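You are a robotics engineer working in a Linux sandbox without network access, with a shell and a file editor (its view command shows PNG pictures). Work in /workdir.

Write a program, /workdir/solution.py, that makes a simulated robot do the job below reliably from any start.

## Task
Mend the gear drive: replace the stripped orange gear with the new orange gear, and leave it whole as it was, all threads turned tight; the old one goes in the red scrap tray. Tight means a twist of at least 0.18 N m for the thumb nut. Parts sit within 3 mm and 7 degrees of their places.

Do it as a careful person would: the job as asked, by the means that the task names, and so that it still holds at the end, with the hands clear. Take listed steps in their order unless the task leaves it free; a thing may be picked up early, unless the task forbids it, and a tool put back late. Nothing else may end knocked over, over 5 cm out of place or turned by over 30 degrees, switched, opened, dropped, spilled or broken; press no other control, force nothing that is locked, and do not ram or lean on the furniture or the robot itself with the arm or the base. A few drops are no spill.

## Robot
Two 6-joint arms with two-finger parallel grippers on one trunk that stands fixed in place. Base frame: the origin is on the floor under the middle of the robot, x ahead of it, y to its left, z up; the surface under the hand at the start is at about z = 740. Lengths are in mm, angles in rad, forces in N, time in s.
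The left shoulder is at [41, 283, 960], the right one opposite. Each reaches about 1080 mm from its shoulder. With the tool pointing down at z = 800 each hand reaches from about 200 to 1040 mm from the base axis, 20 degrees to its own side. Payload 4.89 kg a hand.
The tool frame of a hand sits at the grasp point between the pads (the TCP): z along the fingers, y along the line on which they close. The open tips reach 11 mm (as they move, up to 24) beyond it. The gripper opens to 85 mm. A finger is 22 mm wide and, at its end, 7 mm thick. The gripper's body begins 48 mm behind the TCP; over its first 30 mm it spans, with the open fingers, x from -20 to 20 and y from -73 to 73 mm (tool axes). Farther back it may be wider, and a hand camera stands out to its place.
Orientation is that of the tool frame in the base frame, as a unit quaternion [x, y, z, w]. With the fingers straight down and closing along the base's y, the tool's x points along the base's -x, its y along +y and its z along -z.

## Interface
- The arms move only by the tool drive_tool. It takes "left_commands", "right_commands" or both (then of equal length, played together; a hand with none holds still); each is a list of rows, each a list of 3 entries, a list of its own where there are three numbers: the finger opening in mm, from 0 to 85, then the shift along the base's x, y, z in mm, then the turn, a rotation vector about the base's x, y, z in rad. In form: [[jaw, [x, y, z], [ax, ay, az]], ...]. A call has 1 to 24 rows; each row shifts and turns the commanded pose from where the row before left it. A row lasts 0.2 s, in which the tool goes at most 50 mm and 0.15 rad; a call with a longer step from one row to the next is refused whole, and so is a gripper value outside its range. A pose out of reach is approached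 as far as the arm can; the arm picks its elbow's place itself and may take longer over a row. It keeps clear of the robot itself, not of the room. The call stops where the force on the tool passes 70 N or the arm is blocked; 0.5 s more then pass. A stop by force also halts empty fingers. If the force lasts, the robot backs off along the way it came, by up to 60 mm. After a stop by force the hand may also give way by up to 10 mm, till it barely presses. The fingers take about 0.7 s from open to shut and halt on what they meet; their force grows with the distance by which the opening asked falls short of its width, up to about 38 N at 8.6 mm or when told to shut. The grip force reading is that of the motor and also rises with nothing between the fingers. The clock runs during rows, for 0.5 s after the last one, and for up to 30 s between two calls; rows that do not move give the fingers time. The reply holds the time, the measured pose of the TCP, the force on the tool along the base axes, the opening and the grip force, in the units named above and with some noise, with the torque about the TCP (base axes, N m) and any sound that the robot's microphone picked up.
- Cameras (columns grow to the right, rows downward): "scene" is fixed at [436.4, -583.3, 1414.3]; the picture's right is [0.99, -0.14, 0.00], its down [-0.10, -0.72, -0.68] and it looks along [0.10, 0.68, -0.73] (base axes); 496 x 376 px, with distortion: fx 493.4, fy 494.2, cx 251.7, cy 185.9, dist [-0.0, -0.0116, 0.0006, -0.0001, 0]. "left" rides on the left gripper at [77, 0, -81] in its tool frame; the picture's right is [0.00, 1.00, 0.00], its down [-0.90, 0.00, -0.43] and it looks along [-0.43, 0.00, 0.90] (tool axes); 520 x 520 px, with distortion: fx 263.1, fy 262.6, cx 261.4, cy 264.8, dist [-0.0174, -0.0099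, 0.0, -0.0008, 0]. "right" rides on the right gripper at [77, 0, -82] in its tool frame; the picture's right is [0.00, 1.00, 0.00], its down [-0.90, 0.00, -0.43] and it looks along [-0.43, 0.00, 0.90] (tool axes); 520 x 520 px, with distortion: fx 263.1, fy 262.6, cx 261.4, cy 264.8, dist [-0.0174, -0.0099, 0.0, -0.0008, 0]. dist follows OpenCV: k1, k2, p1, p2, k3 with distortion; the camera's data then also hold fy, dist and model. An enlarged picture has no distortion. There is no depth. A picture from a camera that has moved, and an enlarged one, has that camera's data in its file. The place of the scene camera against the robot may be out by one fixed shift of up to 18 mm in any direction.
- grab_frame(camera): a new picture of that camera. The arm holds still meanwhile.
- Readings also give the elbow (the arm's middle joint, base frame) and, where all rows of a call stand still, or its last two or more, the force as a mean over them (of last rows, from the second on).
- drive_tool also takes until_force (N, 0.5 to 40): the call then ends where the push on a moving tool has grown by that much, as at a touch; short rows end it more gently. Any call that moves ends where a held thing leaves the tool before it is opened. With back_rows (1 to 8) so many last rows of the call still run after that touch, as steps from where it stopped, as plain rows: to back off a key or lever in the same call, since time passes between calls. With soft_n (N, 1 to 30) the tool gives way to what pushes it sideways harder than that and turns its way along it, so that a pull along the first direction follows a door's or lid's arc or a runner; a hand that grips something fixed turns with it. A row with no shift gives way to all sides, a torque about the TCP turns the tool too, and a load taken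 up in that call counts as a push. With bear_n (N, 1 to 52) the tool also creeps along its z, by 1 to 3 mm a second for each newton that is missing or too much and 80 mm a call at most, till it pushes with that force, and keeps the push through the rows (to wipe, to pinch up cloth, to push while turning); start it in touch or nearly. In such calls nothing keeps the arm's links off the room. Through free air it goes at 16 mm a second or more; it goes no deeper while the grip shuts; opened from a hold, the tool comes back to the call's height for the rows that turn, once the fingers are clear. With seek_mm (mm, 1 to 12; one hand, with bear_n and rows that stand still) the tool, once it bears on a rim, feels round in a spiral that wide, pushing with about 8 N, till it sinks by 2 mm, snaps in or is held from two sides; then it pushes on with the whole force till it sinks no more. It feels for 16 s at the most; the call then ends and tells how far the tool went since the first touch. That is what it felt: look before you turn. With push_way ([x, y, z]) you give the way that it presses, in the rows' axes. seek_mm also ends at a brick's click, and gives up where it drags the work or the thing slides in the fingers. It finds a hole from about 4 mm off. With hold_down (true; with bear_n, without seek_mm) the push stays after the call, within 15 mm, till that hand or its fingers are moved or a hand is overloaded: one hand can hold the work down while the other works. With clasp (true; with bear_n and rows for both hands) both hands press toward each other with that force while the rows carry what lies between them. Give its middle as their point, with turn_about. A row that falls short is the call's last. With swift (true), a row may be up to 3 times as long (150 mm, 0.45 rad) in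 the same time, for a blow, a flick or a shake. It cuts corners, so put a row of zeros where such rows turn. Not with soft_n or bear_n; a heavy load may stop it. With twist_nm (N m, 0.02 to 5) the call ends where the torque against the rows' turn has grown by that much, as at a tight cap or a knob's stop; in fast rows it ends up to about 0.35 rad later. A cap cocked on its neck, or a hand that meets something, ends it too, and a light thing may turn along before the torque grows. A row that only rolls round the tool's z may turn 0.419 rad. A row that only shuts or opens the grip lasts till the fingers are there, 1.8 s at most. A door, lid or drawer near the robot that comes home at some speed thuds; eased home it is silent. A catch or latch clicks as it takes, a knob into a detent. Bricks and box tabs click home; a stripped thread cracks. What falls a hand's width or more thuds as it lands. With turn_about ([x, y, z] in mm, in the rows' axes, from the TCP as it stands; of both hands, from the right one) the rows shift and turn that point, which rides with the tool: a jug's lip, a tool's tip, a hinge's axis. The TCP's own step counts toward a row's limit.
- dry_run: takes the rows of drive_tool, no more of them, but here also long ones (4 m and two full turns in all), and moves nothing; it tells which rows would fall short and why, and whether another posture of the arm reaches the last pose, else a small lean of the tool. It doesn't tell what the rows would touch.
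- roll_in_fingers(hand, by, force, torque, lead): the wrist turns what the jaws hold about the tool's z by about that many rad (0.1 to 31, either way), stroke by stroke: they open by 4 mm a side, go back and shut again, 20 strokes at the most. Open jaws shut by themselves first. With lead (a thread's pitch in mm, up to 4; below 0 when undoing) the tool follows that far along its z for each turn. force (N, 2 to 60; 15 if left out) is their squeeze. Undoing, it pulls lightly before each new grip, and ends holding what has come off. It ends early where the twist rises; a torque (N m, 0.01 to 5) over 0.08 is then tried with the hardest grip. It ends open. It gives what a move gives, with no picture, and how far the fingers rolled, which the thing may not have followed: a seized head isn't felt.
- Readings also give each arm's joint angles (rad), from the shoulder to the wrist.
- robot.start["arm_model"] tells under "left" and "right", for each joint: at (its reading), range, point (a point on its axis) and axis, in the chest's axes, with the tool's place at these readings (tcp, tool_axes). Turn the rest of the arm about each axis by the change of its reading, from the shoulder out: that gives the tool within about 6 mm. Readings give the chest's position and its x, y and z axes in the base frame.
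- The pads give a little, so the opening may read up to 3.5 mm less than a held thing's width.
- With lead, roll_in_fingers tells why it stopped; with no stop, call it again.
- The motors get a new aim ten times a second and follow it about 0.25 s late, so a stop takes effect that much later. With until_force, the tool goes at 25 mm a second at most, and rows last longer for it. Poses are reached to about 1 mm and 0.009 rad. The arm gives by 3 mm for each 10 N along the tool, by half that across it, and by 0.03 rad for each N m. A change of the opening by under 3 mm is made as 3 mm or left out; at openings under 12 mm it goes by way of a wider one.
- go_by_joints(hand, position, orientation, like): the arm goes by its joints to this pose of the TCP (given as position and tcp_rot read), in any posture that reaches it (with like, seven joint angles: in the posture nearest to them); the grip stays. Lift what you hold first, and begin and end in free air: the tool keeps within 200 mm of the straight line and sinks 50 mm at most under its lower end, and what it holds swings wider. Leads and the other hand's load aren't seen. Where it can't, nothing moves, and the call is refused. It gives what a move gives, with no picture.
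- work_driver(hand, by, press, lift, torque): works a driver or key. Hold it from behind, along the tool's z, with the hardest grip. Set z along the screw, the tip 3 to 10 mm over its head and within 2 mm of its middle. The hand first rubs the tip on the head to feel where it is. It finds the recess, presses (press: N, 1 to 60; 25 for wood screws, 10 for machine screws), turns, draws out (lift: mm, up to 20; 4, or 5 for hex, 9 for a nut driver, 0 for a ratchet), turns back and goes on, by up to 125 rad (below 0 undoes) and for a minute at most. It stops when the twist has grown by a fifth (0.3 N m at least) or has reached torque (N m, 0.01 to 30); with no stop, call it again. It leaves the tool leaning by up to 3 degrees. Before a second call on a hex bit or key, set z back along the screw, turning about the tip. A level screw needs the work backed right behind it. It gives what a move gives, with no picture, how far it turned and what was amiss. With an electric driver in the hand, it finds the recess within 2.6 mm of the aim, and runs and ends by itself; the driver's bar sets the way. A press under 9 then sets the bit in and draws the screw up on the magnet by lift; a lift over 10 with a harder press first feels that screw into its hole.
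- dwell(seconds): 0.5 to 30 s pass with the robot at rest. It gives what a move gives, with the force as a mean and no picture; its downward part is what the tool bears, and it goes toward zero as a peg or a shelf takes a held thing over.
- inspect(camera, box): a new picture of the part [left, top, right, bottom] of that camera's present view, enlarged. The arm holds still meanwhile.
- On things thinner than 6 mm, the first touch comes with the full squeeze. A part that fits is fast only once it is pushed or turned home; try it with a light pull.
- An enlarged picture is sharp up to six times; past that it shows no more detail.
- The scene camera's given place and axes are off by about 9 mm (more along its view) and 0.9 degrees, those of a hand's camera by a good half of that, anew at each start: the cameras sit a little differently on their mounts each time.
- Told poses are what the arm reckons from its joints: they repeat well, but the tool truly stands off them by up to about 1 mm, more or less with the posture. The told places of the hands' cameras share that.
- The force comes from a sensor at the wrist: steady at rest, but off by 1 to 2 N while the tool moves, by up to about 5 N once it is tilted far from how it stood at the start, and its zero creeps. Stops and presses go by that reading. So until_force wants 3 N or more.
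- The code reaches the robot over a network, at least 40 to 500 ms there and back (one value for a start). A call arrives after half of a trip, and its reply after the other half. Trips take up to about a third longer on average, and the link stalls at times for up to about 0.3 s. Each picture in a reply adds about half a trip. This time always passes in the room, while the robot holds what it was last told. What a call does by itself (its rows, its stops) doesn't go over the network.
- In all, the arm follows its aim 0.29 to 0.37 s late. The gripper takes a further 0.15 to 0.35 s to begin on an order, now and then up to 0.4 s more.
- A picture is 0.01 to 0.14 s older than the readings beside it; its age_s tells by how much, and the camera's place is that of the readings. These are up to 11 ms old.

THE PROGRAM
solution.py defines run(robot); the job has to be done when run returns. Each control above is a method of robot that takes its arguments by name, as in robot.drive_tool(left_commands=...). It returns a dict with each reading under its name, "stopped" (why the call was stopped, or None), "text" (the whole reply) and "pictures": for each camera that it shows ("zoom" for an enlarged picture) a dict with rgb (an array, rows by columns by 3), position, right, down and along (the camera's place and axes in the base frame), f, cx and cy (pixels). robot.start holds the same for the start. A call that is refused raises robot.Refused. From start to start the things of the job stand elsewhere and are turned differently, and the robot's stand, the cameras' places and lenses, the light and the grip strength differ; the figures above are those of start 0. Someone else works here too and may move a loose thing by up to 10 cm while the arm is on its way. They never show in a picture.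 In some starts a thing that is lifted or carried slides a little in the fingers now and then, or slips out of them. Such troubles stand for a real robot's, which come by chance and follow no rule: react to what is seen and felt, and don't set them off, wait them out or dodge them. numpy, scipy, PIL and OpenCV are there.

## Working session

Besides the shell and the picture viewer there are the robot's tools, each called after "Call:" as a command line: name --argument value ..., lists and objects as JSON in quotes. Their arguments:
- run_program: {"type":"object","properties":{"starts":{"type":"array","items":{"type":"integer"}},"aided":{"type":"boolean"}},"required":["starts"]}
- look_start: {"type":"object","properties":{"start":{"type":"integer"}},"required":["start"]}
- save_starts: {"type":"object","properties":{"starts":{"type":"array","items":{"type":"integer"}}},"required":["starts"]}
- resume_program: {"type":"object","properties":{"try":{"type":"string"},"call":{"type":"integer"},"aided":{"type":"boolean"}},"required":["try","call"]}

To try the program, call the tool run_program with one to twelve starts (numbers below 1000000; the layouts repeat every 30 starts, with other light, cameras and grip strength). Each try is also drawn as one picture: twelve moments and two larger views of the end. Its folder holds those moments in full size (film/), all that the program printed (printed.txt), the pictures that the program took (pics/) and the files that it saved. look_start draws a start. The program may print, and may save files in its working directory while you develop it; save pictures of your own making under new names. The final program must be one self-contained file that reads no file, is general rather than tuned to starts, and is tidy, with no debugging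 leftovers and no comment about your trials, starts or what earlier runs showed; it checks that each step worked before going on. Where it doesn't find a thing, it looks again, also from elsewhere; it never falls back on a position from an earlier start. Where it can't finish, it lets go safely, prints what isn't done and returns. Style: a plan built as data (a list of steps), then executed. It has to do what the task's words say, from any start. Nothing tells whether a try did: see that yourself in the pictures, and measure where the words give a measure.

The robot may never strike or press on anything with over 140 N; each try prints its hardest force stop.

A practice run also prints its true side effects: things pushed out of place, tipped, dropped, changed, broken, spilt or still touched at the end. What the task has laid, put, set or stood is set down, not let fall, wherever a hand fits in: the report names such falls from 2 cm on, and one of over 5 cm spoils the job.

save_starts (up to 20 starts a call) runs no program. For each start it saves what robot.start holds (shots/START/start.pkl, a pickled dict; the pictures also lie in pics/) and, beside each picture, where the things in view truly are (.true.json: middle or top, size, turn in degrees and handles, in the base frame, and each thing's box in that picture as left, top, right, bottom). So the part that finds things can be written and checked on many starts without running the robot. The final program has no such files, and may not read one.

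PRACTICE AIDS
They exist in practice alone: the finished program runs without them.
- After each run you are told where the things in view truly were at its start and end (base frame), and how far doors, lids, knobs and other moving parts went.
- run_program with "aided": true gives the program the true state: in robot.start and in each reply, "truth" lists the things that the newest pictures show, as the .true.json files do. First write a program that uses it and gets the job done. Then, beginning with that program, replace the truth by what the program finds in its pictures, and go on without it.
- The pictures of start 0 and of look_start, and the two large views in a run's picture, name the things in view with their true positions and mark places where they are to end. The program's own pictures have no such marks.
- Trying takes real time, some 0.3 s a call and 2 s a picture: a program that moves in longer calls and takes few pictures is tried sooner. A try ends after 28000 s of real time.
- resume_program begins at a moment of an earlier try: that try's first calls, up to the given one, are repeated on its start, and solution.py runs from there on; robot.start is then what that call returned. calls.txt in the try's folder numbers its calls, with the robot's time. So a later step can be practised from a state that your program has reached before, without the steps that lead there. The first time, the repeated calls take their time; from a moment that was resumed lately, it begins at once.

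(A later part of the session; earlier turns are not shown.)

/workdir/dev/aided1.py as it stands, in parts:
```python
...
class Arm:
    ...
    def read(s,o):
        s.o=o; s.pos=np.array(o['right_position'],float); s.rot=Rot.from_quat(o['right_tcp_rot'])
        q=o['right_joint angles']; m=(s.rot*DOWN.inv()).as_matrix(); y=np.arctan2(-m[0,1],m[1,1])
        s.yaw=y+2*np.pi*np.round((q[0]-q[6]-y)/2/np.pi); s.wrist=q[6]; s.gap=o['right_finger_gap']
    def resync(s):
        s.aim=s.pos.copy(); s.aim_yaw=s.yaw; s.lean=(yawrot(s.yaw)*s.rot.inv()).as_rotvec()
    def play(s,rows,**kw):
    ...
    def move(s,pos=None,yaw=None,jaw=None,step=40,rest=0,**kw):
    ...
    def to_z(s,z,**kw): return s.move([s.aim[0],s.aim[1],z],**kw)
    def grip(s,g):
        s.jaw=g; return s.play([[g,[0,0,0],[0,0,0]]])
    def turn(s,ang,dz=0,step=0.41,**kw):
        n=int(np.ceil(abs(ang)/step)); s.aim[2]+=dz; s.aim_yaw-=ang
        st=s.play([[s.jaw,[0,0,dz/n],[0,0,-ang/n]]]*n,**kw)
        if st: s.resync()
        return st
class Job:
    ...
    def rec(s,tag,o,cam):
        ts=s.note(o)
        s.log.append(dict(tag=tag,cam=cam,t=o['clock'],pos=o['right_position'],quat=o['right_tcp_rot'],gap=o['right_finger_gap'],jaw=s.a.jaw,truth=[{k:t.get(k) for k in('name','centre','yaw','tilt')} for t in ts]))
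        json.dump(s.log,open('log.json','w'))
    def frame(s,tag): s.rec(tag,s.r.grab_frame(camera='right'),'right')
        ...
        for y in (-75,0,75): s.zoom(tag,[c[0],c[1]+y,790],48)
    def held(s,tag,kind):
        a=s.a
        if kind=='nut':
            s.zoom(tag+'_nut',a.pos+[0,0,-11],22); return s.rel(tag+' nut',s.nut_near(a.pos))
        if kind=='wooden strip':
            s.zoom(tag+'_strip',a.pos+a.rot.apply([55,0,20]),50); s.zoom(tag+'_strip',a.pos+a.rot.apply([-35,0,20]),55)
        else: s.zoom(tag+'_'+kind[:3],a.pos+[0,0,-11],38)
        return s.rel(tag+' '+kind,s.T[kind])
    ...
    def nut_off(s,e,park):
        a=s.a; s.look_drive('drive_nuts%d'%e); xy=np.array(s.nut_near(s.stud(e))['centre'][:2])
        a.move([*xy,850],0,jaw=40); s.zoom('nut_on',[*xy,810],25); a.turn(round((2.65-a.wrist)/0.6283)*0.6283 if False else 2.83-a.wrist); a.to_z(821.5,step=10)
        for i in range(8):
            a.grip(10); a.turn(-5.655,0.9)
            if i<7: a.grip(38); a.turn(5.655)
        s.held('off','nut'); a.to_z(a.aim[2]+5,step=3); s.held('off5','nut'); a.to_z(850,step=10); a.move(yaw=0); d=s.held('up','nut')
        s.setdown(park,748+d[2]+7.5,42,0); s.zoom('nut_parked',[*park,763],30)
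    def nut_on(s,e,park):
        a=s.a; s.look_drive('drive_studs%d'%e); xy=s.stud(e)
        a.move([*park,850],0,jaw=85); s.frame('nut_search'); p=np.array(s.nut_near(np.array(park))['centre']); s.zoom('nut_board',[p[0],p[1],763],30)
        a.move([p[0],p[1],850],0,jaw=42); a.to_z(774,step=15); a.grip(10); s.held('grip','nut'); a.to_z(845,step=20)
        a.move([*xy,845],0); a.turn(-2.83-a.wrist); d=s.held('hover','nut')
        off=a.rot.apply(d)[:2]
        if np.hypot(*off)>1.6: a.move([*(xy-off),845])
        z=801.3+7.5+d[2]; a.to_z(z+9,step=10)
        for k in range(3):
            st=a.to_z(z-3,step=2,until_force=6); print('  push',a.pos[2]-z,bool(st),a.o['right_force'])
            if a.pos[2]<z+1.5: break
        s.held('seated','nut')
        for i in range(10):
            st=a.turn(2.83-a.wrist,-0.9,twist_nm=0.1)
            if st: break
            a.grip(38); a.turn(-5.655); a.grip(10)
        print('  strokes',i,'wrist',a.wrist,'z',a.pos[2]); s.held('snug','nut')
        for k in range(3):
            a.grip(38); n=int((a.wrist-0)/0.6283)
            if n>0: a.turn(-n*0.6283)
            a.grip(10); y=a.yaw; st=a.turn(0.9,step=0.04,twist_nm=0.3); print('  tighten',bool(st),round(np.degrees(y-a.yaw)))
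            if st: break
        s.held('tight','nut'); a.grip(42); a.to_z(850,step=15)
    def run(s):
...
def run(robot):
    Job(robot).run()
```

Call:
run_program --starts '[1,4,23]' --aided true

```text
start 1: the program crashed; ended at 7 s after 3 calls; force stops 0; side effects: none; picture: runs/011_start1/film.png
truly, at the start (base frame, mm): small green gear middle [490.0, -63.0, 782.0], turned -70.0 degrees; new orange gear middle [550.0, -287.0, 752.0], turned 28.0 degrees; large blue gear middle [490.0, -156.0, 782.0], turned -90.0 degrees; wooden strip middle [490.0, -110.0, 792.0], turned -90.0 degrees; thumb nut middle [490.0, -18.0, 802.0], turned -90.0 degrees; thumb nut middle [490.0, -202.0, 802.0], turned -90.0 degrees; stripped orange gear middle [490.0, -105.0, 782.0], turned -90.0 degrees; red scrap tray top [495.0, 125.0, 752.0], turned -90.0 degrees; red scrap tray middle [495.0, 125.0, 760.0], turned -90.0 degrees; gear drive leaflet middle [785.0, -50.0, 873.0], turned -76.0 degrees; drive base middle [490.0, -110.0, 777.0], turned -90.0 degrees; yellow painting t-shirt middle [655.0, 421.0, 775.0], its own corners (two of the hem, then the upper outer ends) [[659.0, 502.0, 742.0], [678.0, 426.0, 741.0], [557.0, 405.0, 741.0], [728.0, 482.0, 743.0]], the middle of its top edge [602.0, 329.0, 742.0], 17% lying open; black work board middle [455.0, -110.0, 747.0], turned -90.0 degrees; folded red t-shirt middle [660.0, -653.0, 771.0], turned -89.0 degrees; folded blue t-shirt middle [669.0, -648.0, 750.0], turned -91.0 degrees
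truly, at the end (base frame, mm): small green gear middle [490.0, -63.0, 782.0], turned -70.0 degrees; new orange gear middle [550.0, -287.0, 752.0], turned 28.0 degrees; large blue gear middle [490.0, -156.0, 782.0], turned -90.0 degrees; wooden strip middle [490.0, -110.0, 792.0], turned -90.0 degrees; thumb nut middle [490.0, -18.0, 802.0], turned -90.0 degrees; thumb nut middle [490.0, -202.0, 802.0], turned -90.0 degrees; stripped orange gear middle [490.0, -105.0, 782.0], turned -90.0 degrees; red scrap tray top [495.0, 125.0, 752.0], turned -90.0 degrees; drive base middle [490.0, -110.0, 777.0], turned -90.0 degrees; black work board middle [455.0, -110.0, 747.0], turned -90.0 degrees; red scrap tray middle [495.0, 125.0, 760.0], turned -90.0 degrees; gear drive leaflet middle [785.0, -50.0, 873.0], turned -76.0 degrees
Traceback (most recent call last):
  File "solution.py", line 170, in run
    Job(robot).run()
    ~~~~~~~~~~~~~~^^
  File "solution.py", line 124, in run
    a.move([450,-130,1100],0,rest=1); s.frame('survey0')
                                      ~~~~~~~^^^^^^^^^^^
  File "solution.py", line 63, in frame
    def frame(s,tag): s.rec(tag,s.r.grab_frame(camera='right'),'right')
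                      ~~~~~^^^^^^^^^^^^^^^^^^^^^^^^^^^^^^^^^^^^^^^^^^^^
  File "solution.py", line 61, in rec
    s.log.append(dict(tag=tag,cam=cam,t=o['clock'],pos=o['right_position'],quat=o['right_tcp_rot'],gap=o['right_finger_gap'],jaw=s.a.jaw,truth=[{k:t.get(k) for k in('name','centre','yaw','tilt')} for t in ts]))
                                        ~^^^^^^^^^
KeyError: 'clock'

start 4: the program crashed; ended at 7 s after 3 calls; force stops 0; side effects: none; picture: runs/011_start4/film.png
truly, at the start (base frame, mm): small green gear middle [540.0, 37.0, 782.0], turned -70.0 degrees; new orange gear middle [439.0, -82.0, 752.0], turned 83.0 degrees; large blue gear middle [540.0, -57.0, 782.0], turned -90.0 degrees; wooden strip middle [540.0, -10.0, 792.0], turned -90.0 degrees; thumb nut middle [540.0, 82.0, 802.0], turned -90.0 degrees; thumb nut middle [540.0, -102.0, 802.0], turned -90.0 degrees; stripped orange gear middle [540.0, -6.0, 782.0], turned -90.0 degrees; red scrap tray top [545.0, 225.0, 752.0], turned -90.0 degrees; yellow painting t-shirt middle [705.0, 521.0, 775.0], its own corners (two of the hem, then the upper outer ends) [[710.0, 602.0, 742.0], [728.0, 526.0, 741.0], [607.0, 505.0, 741.0], [778.0, 582.0, 743.0]], the middle of its top edge [652.0, 429.0, 742.0], 17% lying open; gear drive leaflet middle [837.0, 12.0, 873.0], turned -76.0 degrees; drive base middle [540.0, -10.0, 777.0], turned -90.0 degrees; black work board middle [505.0, -10.0, 747.0], turned -90.0 degrees; red scrap tray middle [545.0, 225.0, 760.0], turned -90.0 degrees; folded red t-shirt middle [710.0, -553.0, 771.0], turned -89.0 degrees; folded blue t-shirt middle [718.0, -548.0, 750.0], turned -91.0 degrees
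truly, at the end (base frame, mm): small green gear middle [540.0, 37.0, 782.0], turned -70.0 degrees; new orange gear middle [439.0, -82.0, 752.0], turned 83.0 degrees; large blue gear middle [540.0, -57.0, 782.0], turned -90.0 degrees; wooden strip middle [540.0, -10.0, 792.0], turned -90.0 degrees; thumb nut middle [540.0, 82.0, 802.0], turned -90.0 degrees; thumb nut middle [540.0, -102.0, 802.0], turned -90.0 degrees; stripped orange gear middle [540.0, -6.0, 782.0], turned -90.0 degrees; red scrap tray top [545.0, 225.0, 752.0], turned -90.0 degrees; drive base middle [540.0, -10.0, 777.0], turned -90.0 degrees; black work board middle [505.0, -10.0, 747.0], turned -90.0 degrees
Traceback (most recent call last):
  File "solution.py", line 170, in run
    Job(robot).run()
    ~~~~~~~~~~~~~~^^
  File "solution.py", line 124, in run
    a.move([450,-130,1100],0,rest=1); s.frame('survey0')
                                      ~~~~~~~^^^^^^^^^^^
  File "solution.py", line 63, in frame
    def frame(s,tag): s.rec(tag,s.r.grab_frame(camera='right'),'right')
                      ~~~~~^^^^^^^^^^^^^^^^^^^^^^^^^^^^^^^^^^^^^^^^^^^^
  File "solution.py", line 61, in rec
    s.log.append(dict(tag=tag,cam=cam,t=o['clock'],pos=o['right_position'],quat=o['right_tcp_rot'],gap=o['right_finger_gap'],jaw=s.a.jaw,truth=[{k:t.get(k) for k in('name','centre','yaw','tilt')} for t in ts]))
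                                        ~^^^^^^^^^
KeyError: 'clock'

start 23: the program crashed; ended at 7 s after 3 calls; force stops 0; side effects: none; picture: runs/011_start23/film.png
truly, at the start (base frame, mm): small green gear middle [590.0, -163.0, 782.0], turned -70.0 degrees; new orange gear middle [468.0, -244.0, 752.0], turned 28.0 degrees; large blue gear middle [590.0, -257.0, 782.0], turned -90.0 degrees; wooden strip middle [590.0, -210.0, 792.0], turned -90.0 degrees; thumb nut middle [590.0, -118.0, 802.0], turned -90.0 degrees; thumb nut middle [590.0, -302.0, 802.0], turned -90.0 degrees; stripped orange gear middle [590.0, -206.0, 782.0], turned -90.0 degrees; red scrap tray top [574.0, -27.0, 752.0], turned 91.0 degrees; red scrap tray middle [574.0, -27.0, 760.0], turned 91.0 degrees; gear drive leaflet middle [880.0, -150.0, 873.0], turned -106.0 degrees; drive base middle [590.0, -210.0, 777.0], turned -90.0 degrees; black work board middle [555.0, -210.0, 747.0], turned -90.0 degrees; yellow painting t-shirt middle [755.0, 321.0, 775.0], its own corners (two of the hem, then the upper outer ends) [[760.0, 402.0, 742.0], [778.0, 326.0, 741.0], [657.0, 305.0, 741.0], [828.0, 382.0, 743.0]], the middle of its top edge [702.0, 229.0, 742.0], 17% lying open
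truly, at the end (base frame, mm): small green gear middle [590.0, -163.0, 782.0], turned -70.0 degrees; new orange gear middle [468.0, -244.0, 752.0], turned 28.0 degrees; large blue gear middle [590.0, -257.0, 782.0], turned -90.0 degrees; wooden strip middle [590.0, -210.0, 792.0], turned -90.0 degrees; thumb nut middle [590.0, -118.0, 802.0], turned -90.0 degrees; thumb nut middle [590.0, -302.0, 802.0], turned -90.0 degrees; stripped orange gear middle [590.0, -206.0, 782.0], turned -90.0 degrees; red scrap tray top [574.0, -27.0, 752.0], turned 91.0 degrees; drive base middle [590.0, -210.0, 777.0], turned -90.0 degrees; black work board middle [555.0, -210.0, 747.0], turned -90.0 degrees; red scrap tray middle [574.0, -27.0, 760.0], turned 91.0 degrees
Traceback (most recent call last):
  File "solution.py", line 170, in run
    Job(robot).run()
    ~~~~~~~~~~~~~~^^
  File "solution.py", line 124, in run
    a.move([450,-130,1100],0,rest=1); s.frame('survey0')
                                      ~~~~~~~^^^^^^^^^^^
  File "solution.py", line 63, in frame
    def frame(s,tag): s.rec(tag,s.r.grab_frame(camera='right'),'right')
                      ~~~~~^^^^^^^^^^^^^^^^^^^^^^^^^^^^^^^^^^^^^^^^^^^^
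  File "solution.py", line 61, in rec
    s.log.append(dict(tag=tag,cam=cam,t=o['clock'],pos=o['right_position'],quat=o['right_tcp_rot'],gap=o['right_finger_gap'],jaw=s.a.jaw,truth=[{k:t.get(k) for k in('name','centre','yaw','tilt')} for t in ts]))
                                        ~^^^^^^^^^
KeyError: 'clock'
```

```bash
cd /workdir; sed -i 's/        ts=s.note(o)$/        ts=s.note(o); o=s.a.o/' dev/aided1.py; cp dev/aided1.py solution.py
```

```text
(no output)
```

Call:
run_program --starts '[1]' --aided true

```text
start 1: the program ran to its end; ended at 554 s after 322 calls; force stops 0; side effects: none; picture: runs/012_start1/film.png
truly, at the start (base frame, mm): small green gear middle [490.0, -63.0, 782.0], turned -70.0 degrees; new orange gear middle [550.0, -287.0, 752.0], turned 28.0 degrees; large blue gear middle [490.0, -156.0, 782.0], turned -90.0 degrees; wooden strip middle [490.0, -110.0, 792.0], turned -90.0 degrees; thumb nut middle [490.0, -18.0, 802.0], turned -90.0 degrees; thumb nut middle [490.0, -202.0, 802.0], turned -90.0 degrees; stripped orange gear middle [490.0, -105.0, 782.0], turned -90.0 degrees; red scrap tray top [495.0, 125.0, 752.0], turned -90.0 degrees; red scrap tray middle [495.0, 125.0, 760.0], turned -90.0 degrees; gear drive leaflet middle [785.0, -50.0, 873.0], turned -76.0 degrees; drive base middle [490.0, -110.0, 777.0], turned -90.0 degrees; yellow painting t-shirt middle [655.0, 421.0, 775.0], its own corners (two of the hem, then the upper outer ends) [[659.0, 502.0, 742.0], [678.0, 426.0, 741.0], [557.0, 405.0, 741.0], [728.0, 482.0, 743.0]], the middle of its top edge [602.0, 329.0, 742.0], 17% lying open; black work board middle [455.0, -110.0, 747.0], turned -90.0 degrees; folded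 red t-shirt middle [660.0, -653.0, 771.0], turned -89.0 degrees; folded blue t-shirt middle [669.0, -648.0, 750.0], turned -91.0 degrees
truly, at the end (base frame, mm): small green gear middle [490.0, -64.0, 782.0], turned -70.0 degrees; new orange gear middle [490.0, -106.0, 782.0], turned 120.0 degrees; large blue gear middle [490.0, -157.0, 782.0], turned -90.0 degrees; wooden strip middle [490.0, -111.0, 792.0], turned -90.0 degrees; thumb nut middle [490.0, -19.0, 802.0], turned 0.0 degrees; thumb nut middle [490.0, -203.0, 805.0], turned -180.0 degrees; stripped orange gear middle [494.0, 125.0, 756.0], turned -90.0 degrees; red scrap tray top [495.0, 125.0, 752.0], turned -90.0 degrees; drive base middle [490.0, -111.0, 777.0], turned -90.0 degrees; black work board middle [455.0, -110.0, 747.0], turned -90.0 degrees; red scrap tray middle [495.0, 125.0, 760.0], turned -90.0 degrees; gear drive leaflet middle [785.0, -50.0, 873.0], turned -76.0 degrees
ilt 0 gap 26.4 gf 37.7 z 854.3
  down at 778.2 True
grip wooden strip t 248.7 inhand [-1.  -0.4 18.3] dyaw 180 tilt 0 gap 20.0 gf 37.5 z 811.3
up wooden strip t 252.4 inhand [-0.9 -0.2 18.7] dyaw 180 tilt 0 gap 20.0 gf 37.7 z 844.7
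  down at 772.3 True
grip stripped orange gear t 273.8 inhand [-1.1 -0.6 15.3] dyaw 180 tilt 1 gap 54.8 gf 37.7 z 798.3
up stripped orange gear t 277.2 inhand [-1.3 -0.8 15.8] dyaw 180 tilt 1 gap 54.8 gf 37.5 z 844.8
  down at 772.6 True
pre t 299.6 inhand [-1.1  0.3 17.2] dyaw 15 tilt 0 gap 68.4 gf 0.0 z 769.2
grip new orange gear t 301.6 inhand [-1.  -0.6 15.4] dyaw 15 tilt 2 gap 53.6 gf 38.3 z 769.4
up new orange gear t 303.6 inhand [-1.2 -0.6 14.9] dyaw 15 tilt 2 gap 53.6 gf 38.2 z 844.9
hover new orange gear t 308.2 inhand [-1.2 -0.3 15.8] dyaw 15 tilt 2 gap 53.6 gf 38.1 z 827.8
  push -0.40555047087480034 False [-0.6, -1.2, 4.3]
seated new orange gear t 312.8 inhand [-1.7 -0.1 14.9] dyaw 15 tilt 2 gap 53.6 gf 37.4 z 797.9
grip wooden strip t 334.5 inhand [-0.9 -0.4 21.7] dyaw 180 tilt 1 gap 20.0 gf 37.3 z 772.7
hover wooden strip t 338.8 inhand [-1.4 -0.3 21.7] dyaw 180 tilt 1 gap 20.0 gf 38.0 z 844.7
  push 0.3984841467598699 True [-0.2, -0.2, 0.2]
seated wooden strip t 343.9 inhand [-1.3 -0.  21.6] dyaw 180 tilt 1 gap 20.0 gf 37.4 z 814.6
grip nut t 360.6 inhand [-1.6  0.2 17.4] dyaw 158 tilt 1 gap 26.0 gf 37.8 z 773.4
hover nut t 366.7 inhand [-0.9  0.1 17. ] dyaw 158 tilt 1 gap 25.6 gf 37.4 z 844.0
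  push 5.797806648994992 True [-0.6, 0.2, 0.4]
  push 5.797806648994992 True [-0.9, 0.2, 0.5]
  push 5.797806648994992 True [-0.2, 0.5, 0.2]
seated nut t 372.4 inhand [-0.8  0.3 16.6] dyaw 157 tilt 1 gap 25.6 gf 37.4 z 831.6
  strokes 7 wrist 1.311 z 821.4
snug nut t 450.5 inhand [ 0.7  0.3 19.4] dyaw 51 tilt 0 gap 27.6 gf 37.6 z 821.4
  tighten True 7
tight nut t 457.5 inhand [-0.1 -0.6 19.4] dyaw 339 tilt 0 gap 26.0 gf 37.6 z 821.4
grip nut t 472.4 inhand [ 0.1  0.2 17.5] dyaw 166 tilt 3 gap 27.2 gf 37.6 z 773.5
hover nut t 478.5 inhand [ 1.5  0.2 17.5] dyaw 165 tilt 2 gap 27.2 gf 37.8 z 844.5
  push 5.1058314412741765 True [-0.7, 0.3, 0.6]
  push -0.8941685587258235 False [-0.7, 2.3, 5.4]
seated nut t 483.4 inhand [-0.1  0.6 17.4] dyaw 161 tilt 0 gap 26.4 gf 38.3 z 825.4
  strokes 3 wrist -0.901 z 818.7
snug nut t 518.0 inhand [-0.3 -0.2 13.7] dyaw 272 tilt 0 gap 27.6 gf 37.8 z 818.7
  tighten False 52
  tighten False 51
  tighten False 51
tight nut t 545.8 inhand [-0.3  0.1 13.8] dyaw 235 tilt 0 gap 27.2 gf 38.2 z 818.8
```

```bash
cd /workdir; head -42 runs/012_start1/printed.txt
```

```text
board 747.8570709250923
off nut t 119.6 inhand [ 0.6  0.4 22.8] dyaw 167 tilt 0 gap 27.2 gf 38.0 z 832.8
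off5 nut t 121.1 inhand [ 0.6  0.4 22.8] dyaw 167 tilt 0 gap 27.2 gf 37.5 z 837.8
up nut t 125.1 inhand [-0.1 -0.2 22.7] dyaw 167 tilt 0 gap 27.2 gf 37.4 z 853.7
  down at 778.3 True
off nut t 221.0 inhand [ 0.7 -0.4 23. ] dyaw 151 tilt 0 gap 26.8 gf 38.2 z 833.0
off5 nut t 222.6 inhand [ 0.8 -0.1 22.3] dyaw 151 tilt 0 gap 26.8 gf 37.5 z 837.3
up nut t 226.7 inhand [ 0.2 -0.3 22.3] dyaw 161 tilt 0 gap 26.4 gf 37.7 z 854.3
  down at 778.2 True
grip wooden strip t 248.7 inhand [-1.  -0.4 18.3] dyaw 180 tilt 0 gap 20.0 gf 37.5 z 811.3
up wooden strip t 252.4 inhand [-0.9 -0.2 18.7] dyaw 180 tilt 0 gap 20.0 gf 37.7 z 844.7
  down at 772.3 True
grip stripped orange gear t 273.8 inhand [-1.1 -0.6 15.3] dyaw 180 tilt 1 gap 54.8 gf 37.7 z 798.3
up stripped orange gear t 277.2 inhand [-1.3 -0.8 15.8] dyaw 180 tilt 1 gap 54.8 gf 37.5 z 844.8
  down at 772.6 True
pre t 299.6 inhand [-1.1  0.3 17.2] dyaw 15 tilt 0 gap 68.4 gf 0.0 z 769.2
grip new orange gear t 301.6 inhand [-1.  -0.6 15.4] dyaw 15 tilt 2 gap 53.6 gf 38.3 z 769.4
up new orange gear t 303.6 inhand [-1.2 -0.6 14.9] dyaw 15 tilt 2 gap 53.6 gf 38.2 z 844.9
hover new orange gear t 308.2 inhand [-1.2 -0.3 15.8] dyaw 15 tilt 2 gap 53.6 gf 38.1 z 827.8
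  push -0.40555047087480034 False [-0.6, -1.2, 4.3]
seated new orange gear t 312.8 inhand [-1.7 -0.1 14.9] dyaw 15 tilt 2 gap 53.6 gf 37.4 z 797.9
grip wooden strip t 334.5 inhand [-0.9 -0.4 21.7] dyaw 180 tilt 1 gap 20.0 gf 37.3 z 772.7
hover wooden strip t 338.8 inhand [-1.4 -0.3 21.7] dyaw 180 tilt 1 gap 20.0 gf 38.0 z 844.7
  push 0.3984841467598699 True [-0.2, -0.2, 0.2]
seated wooden strip t 343.9 inhand [-1.3 -0.  21.6] dyaw 180 tilt 1 gap 20.0 gf 37.4 z 814.6
grip nut t 360.6 inhand [-1.6  0.2 17.4] dyaw 158 tilt 1 gap 26.0 gf 37.8 z 773.4
hover nut t 366.7 inhand [-0.9  0.1 17. ] dyaw 158 tilt 1 gap 25.6 gf 37.4 z 844.0
  push 5.797806648994992 True [-0.6, 0.2, 0.4]
  push 5.797806648994992 True [-0.9, 0.2, 0.5]
  push 5.797806648994992 True [-0.2, 0.5, 0.2]
seated nut t 372.4 inhand [-0.8  0.3 16.6] dyaw 157 tilt 1 gap 25.6 gf 37.4 z 831.6
  strokes 7 wrist 1.311 z 821.4
snug nut t 450.5 inhand [ 0.7  0.3 19.4] dyaw 51 tilt 0 gap 27.6 gf 37.6 z 821.4
  tighten True 7
tight nut t 457.5 inhand [-0.1 -0.6 19.4] dyaw 339 tilt 0 gap 26.0 gf 37.6 z 821.4
grip nut t 472.4 inhand [ 0.1  0.2 17.5] dyaw 166 tilt 3 gap 27.2 gf 37.6 z 773.5
hover nut t 478.5 inhand [ 1.5  0.2 17.5] dyaw 165 tilt 2 gap 27.2 gf 37.8 z 844.5
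  push 5.1058314412741765 True [-0.7, 0.3, 0.6]
  push -0.8941685587258235 False [-0.7, 2.3, 5.4]
seated nut t 483.4 inhand [-0.1  0.6 17.4] dyaw 161 tilt 0 gap 26.4 gf 38.3 z 825.4
  strokes 3 wrist -0.901 z 818.7
snug nut t 518.0 inhand [-0.3 -0.2 13.7] dyaw 272 tilt 0 gap 27.6 gf 37.8 z 818.7
```

```bash
cd /workdir; cat > dev/data.py <<'E'
import json,glob,numpy as np,os
from PIL import Image
def load(run):
    d=f'/workdir/runs/{run}'; log=json.load(open(d+'/log.json'))
    fs=sorted(glob.glob(d+'/pics/*.png'),key=lambda f:int(os.path.basename(f).split('_')[0]))
    fs=[f for f in fs if not os.path.basename(f).startswith('000')]
    assert len(fs)==len(log),(len(fs),len(log))
    for e,f in zip(log,fs):
        assert e['cam'] in f,(e['cam'],f); e['file']=f
    return log
def pic(e):
    p=json.load(open(e['file'][:-4]+'.json')); p={k:(np.array(v) if isinstance(v,list) else v) for k,v in p.items()}
    p['rgb']=np.array(Image.open(e['file']).convert('RGB')); return p
def sheet(ims,ncol,size,out,labels=None):
    import cv2
    o=[]
    for i,im in enumerate(ims):
        s=size/max(im.shape[:2]); im=cv2.resize(im,None,fx=s,fy=s,interpolation=cv2.INTER_AREA if s<1 else cv2.INTER_LINEAR)
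        c=np.zeros((size,size,3),np.uint8); c[:im.shape[0],:im.shape[1]]=im[:size,:size]
        if labels: cv2.putText(c,labels[i],(3,12),0,0.42,(0,255,255),1)
        o.append(c)
    while len(o)%ncol: o.append(np.zeros_like(o[0]))
    Image.fromarray(np.vstack([np.hstack(o[i:i+ncol]) for i in range(0,len(o),ncol)])).save(out)
E
cd dev; python3 -c "
from data import *
L=load('012_start1'); print(len(L))
sel=[(i,e) for i,e in enumerate(L) if i in (0,1,2,4,7,8,9,10,11,12,13,15,24,25,26,27,28,29,30,31,32,33,34,36,38,40,41,42,43,44,47,48,49,50,53,54,55,58,59,60,61,62,63,64,65,66,68,69)]
sheet([pic(e)['rgb'] for i,e in sel],8,240,'t.png',['%d %s'%(i,e['tag']) for i,e in sel])"
```

```text
83
```

View /workdir/dev/t.png

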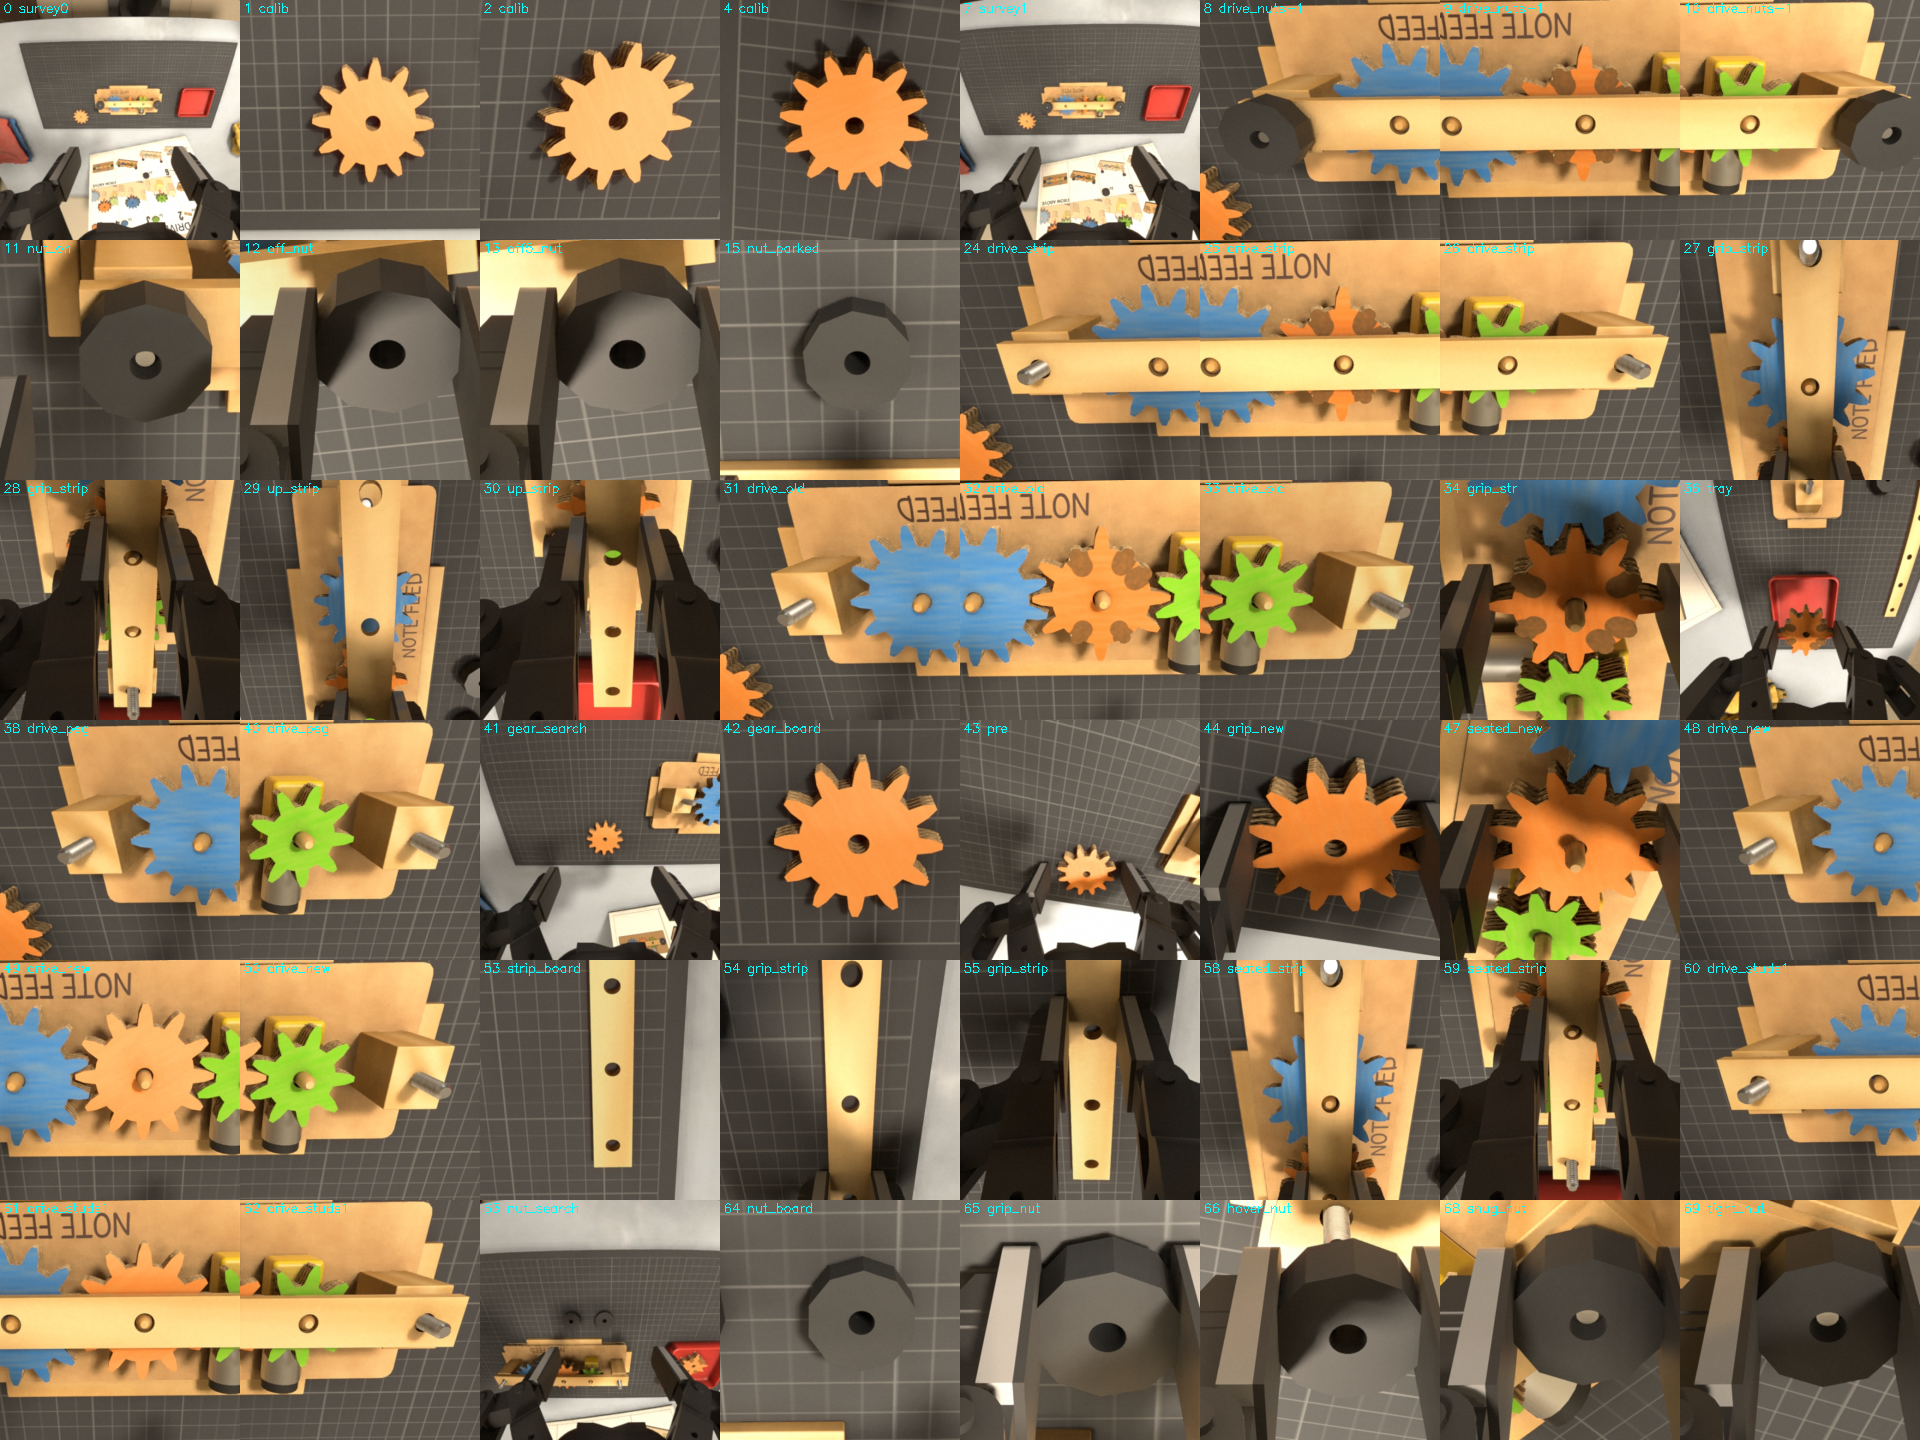

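```bash
cd /workdir; python3 - <<'E'
s=open('dev/aided1.py').read()
a=s.index("        z=801.3+7.5+d[2]; a.to_z(z+9,step=10)"); b=s.index("        print('  strokes'")
s=s[:a]+'''        z=801.3+7.5+d[2]; a.to_z(z+8,step=10); a.trim(xy-(off if np.hypot(*off)>1.6 else 0))
        a.play([[a.jaw,[0,0,0],[0,0,0]]]*4+[[a.jaw,[0,0,0],[0,0,0.15*k]] for k in (-1,-1,-1,-1,1,1,1,1)]+[[a.jaw,[0,0,0],[0,0,0]]]*2,bear_n=5); print('  bear',round(a.pos[2]-z,1),a.o['right_force'])
        a.resync(); s.held('seated','nut'); a.grip(38); a.move([*xy,827.5]); a.grip(10)
        for i in range(10):
            st=a.turn(2.83-a.wrist,max(-0.9,821-a.aim[2]),twist_nm=0.1)
            if st: break
            a.regrip(-5.655)
'''+s[b:]
s=s.replace('''            a.grip(10); a.turn(-5.655,0.9)
            if i<7: a.grip(38); a.turn(5.655)''','''            if i==0: a.grip(10)
            a.turn(-5.655,0.9)
            if i<7: a.regrip(5.655)''')
s=s.replace('''    def turn(s,''','''    def regrip(s,ang):
        s.aim_yaw-=ang; Z=[0,0,0]; s.play([[36,Z,Z]]+[[36,Z,[0,0,-ang/14]]]*14+[[36,Z,Z],[10,Z,Z]])
    def trim(s,xy):
        for k in range(3):
            e=xy-s.pos[:2]
            if np.hypot(*e)<0.45: break
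            s.move(s.aim+[*e,0])
        print('  trim',k,(xy-s.pos[:2]).round(1))
    def turn(s,''')
s=s.replace('''    def held(s,tag,kind):
        a=s.a
''','''    def held(s,tag,kind):
        a=s.a
        if a.gap<dict(n=22,w=15).get(kind[0] if kind!='new orange gear' else 'g',45):
            print('LOST',tag,kind,a.gap); s.frame('lost'); a.to_z(950); a.move(yaw=0,jaw=85); s.frame('lost'); print(s.log[-1]['truth']); raise StopIteration
''')
s=s.replace('''    Job(robot).run()''','''    try: Job(robot).run()
    except StopIteration: pass
    print('.'*3000)''')
s=s.replace("s.held('off','nut'); a.to_z(a.aim[2]+5,step=3); s.held('off5','nut');","a.to_z(a.aim[2]+5,step=3); s.held('off5','nut');")
s=s.replace("print('.'*3000)","pass")
open('dev/aided1.py','w').write(s)
E
cp dev/aided1.py solution.py; python3 -m py_compile solution.py
```

```text
(no output)
```

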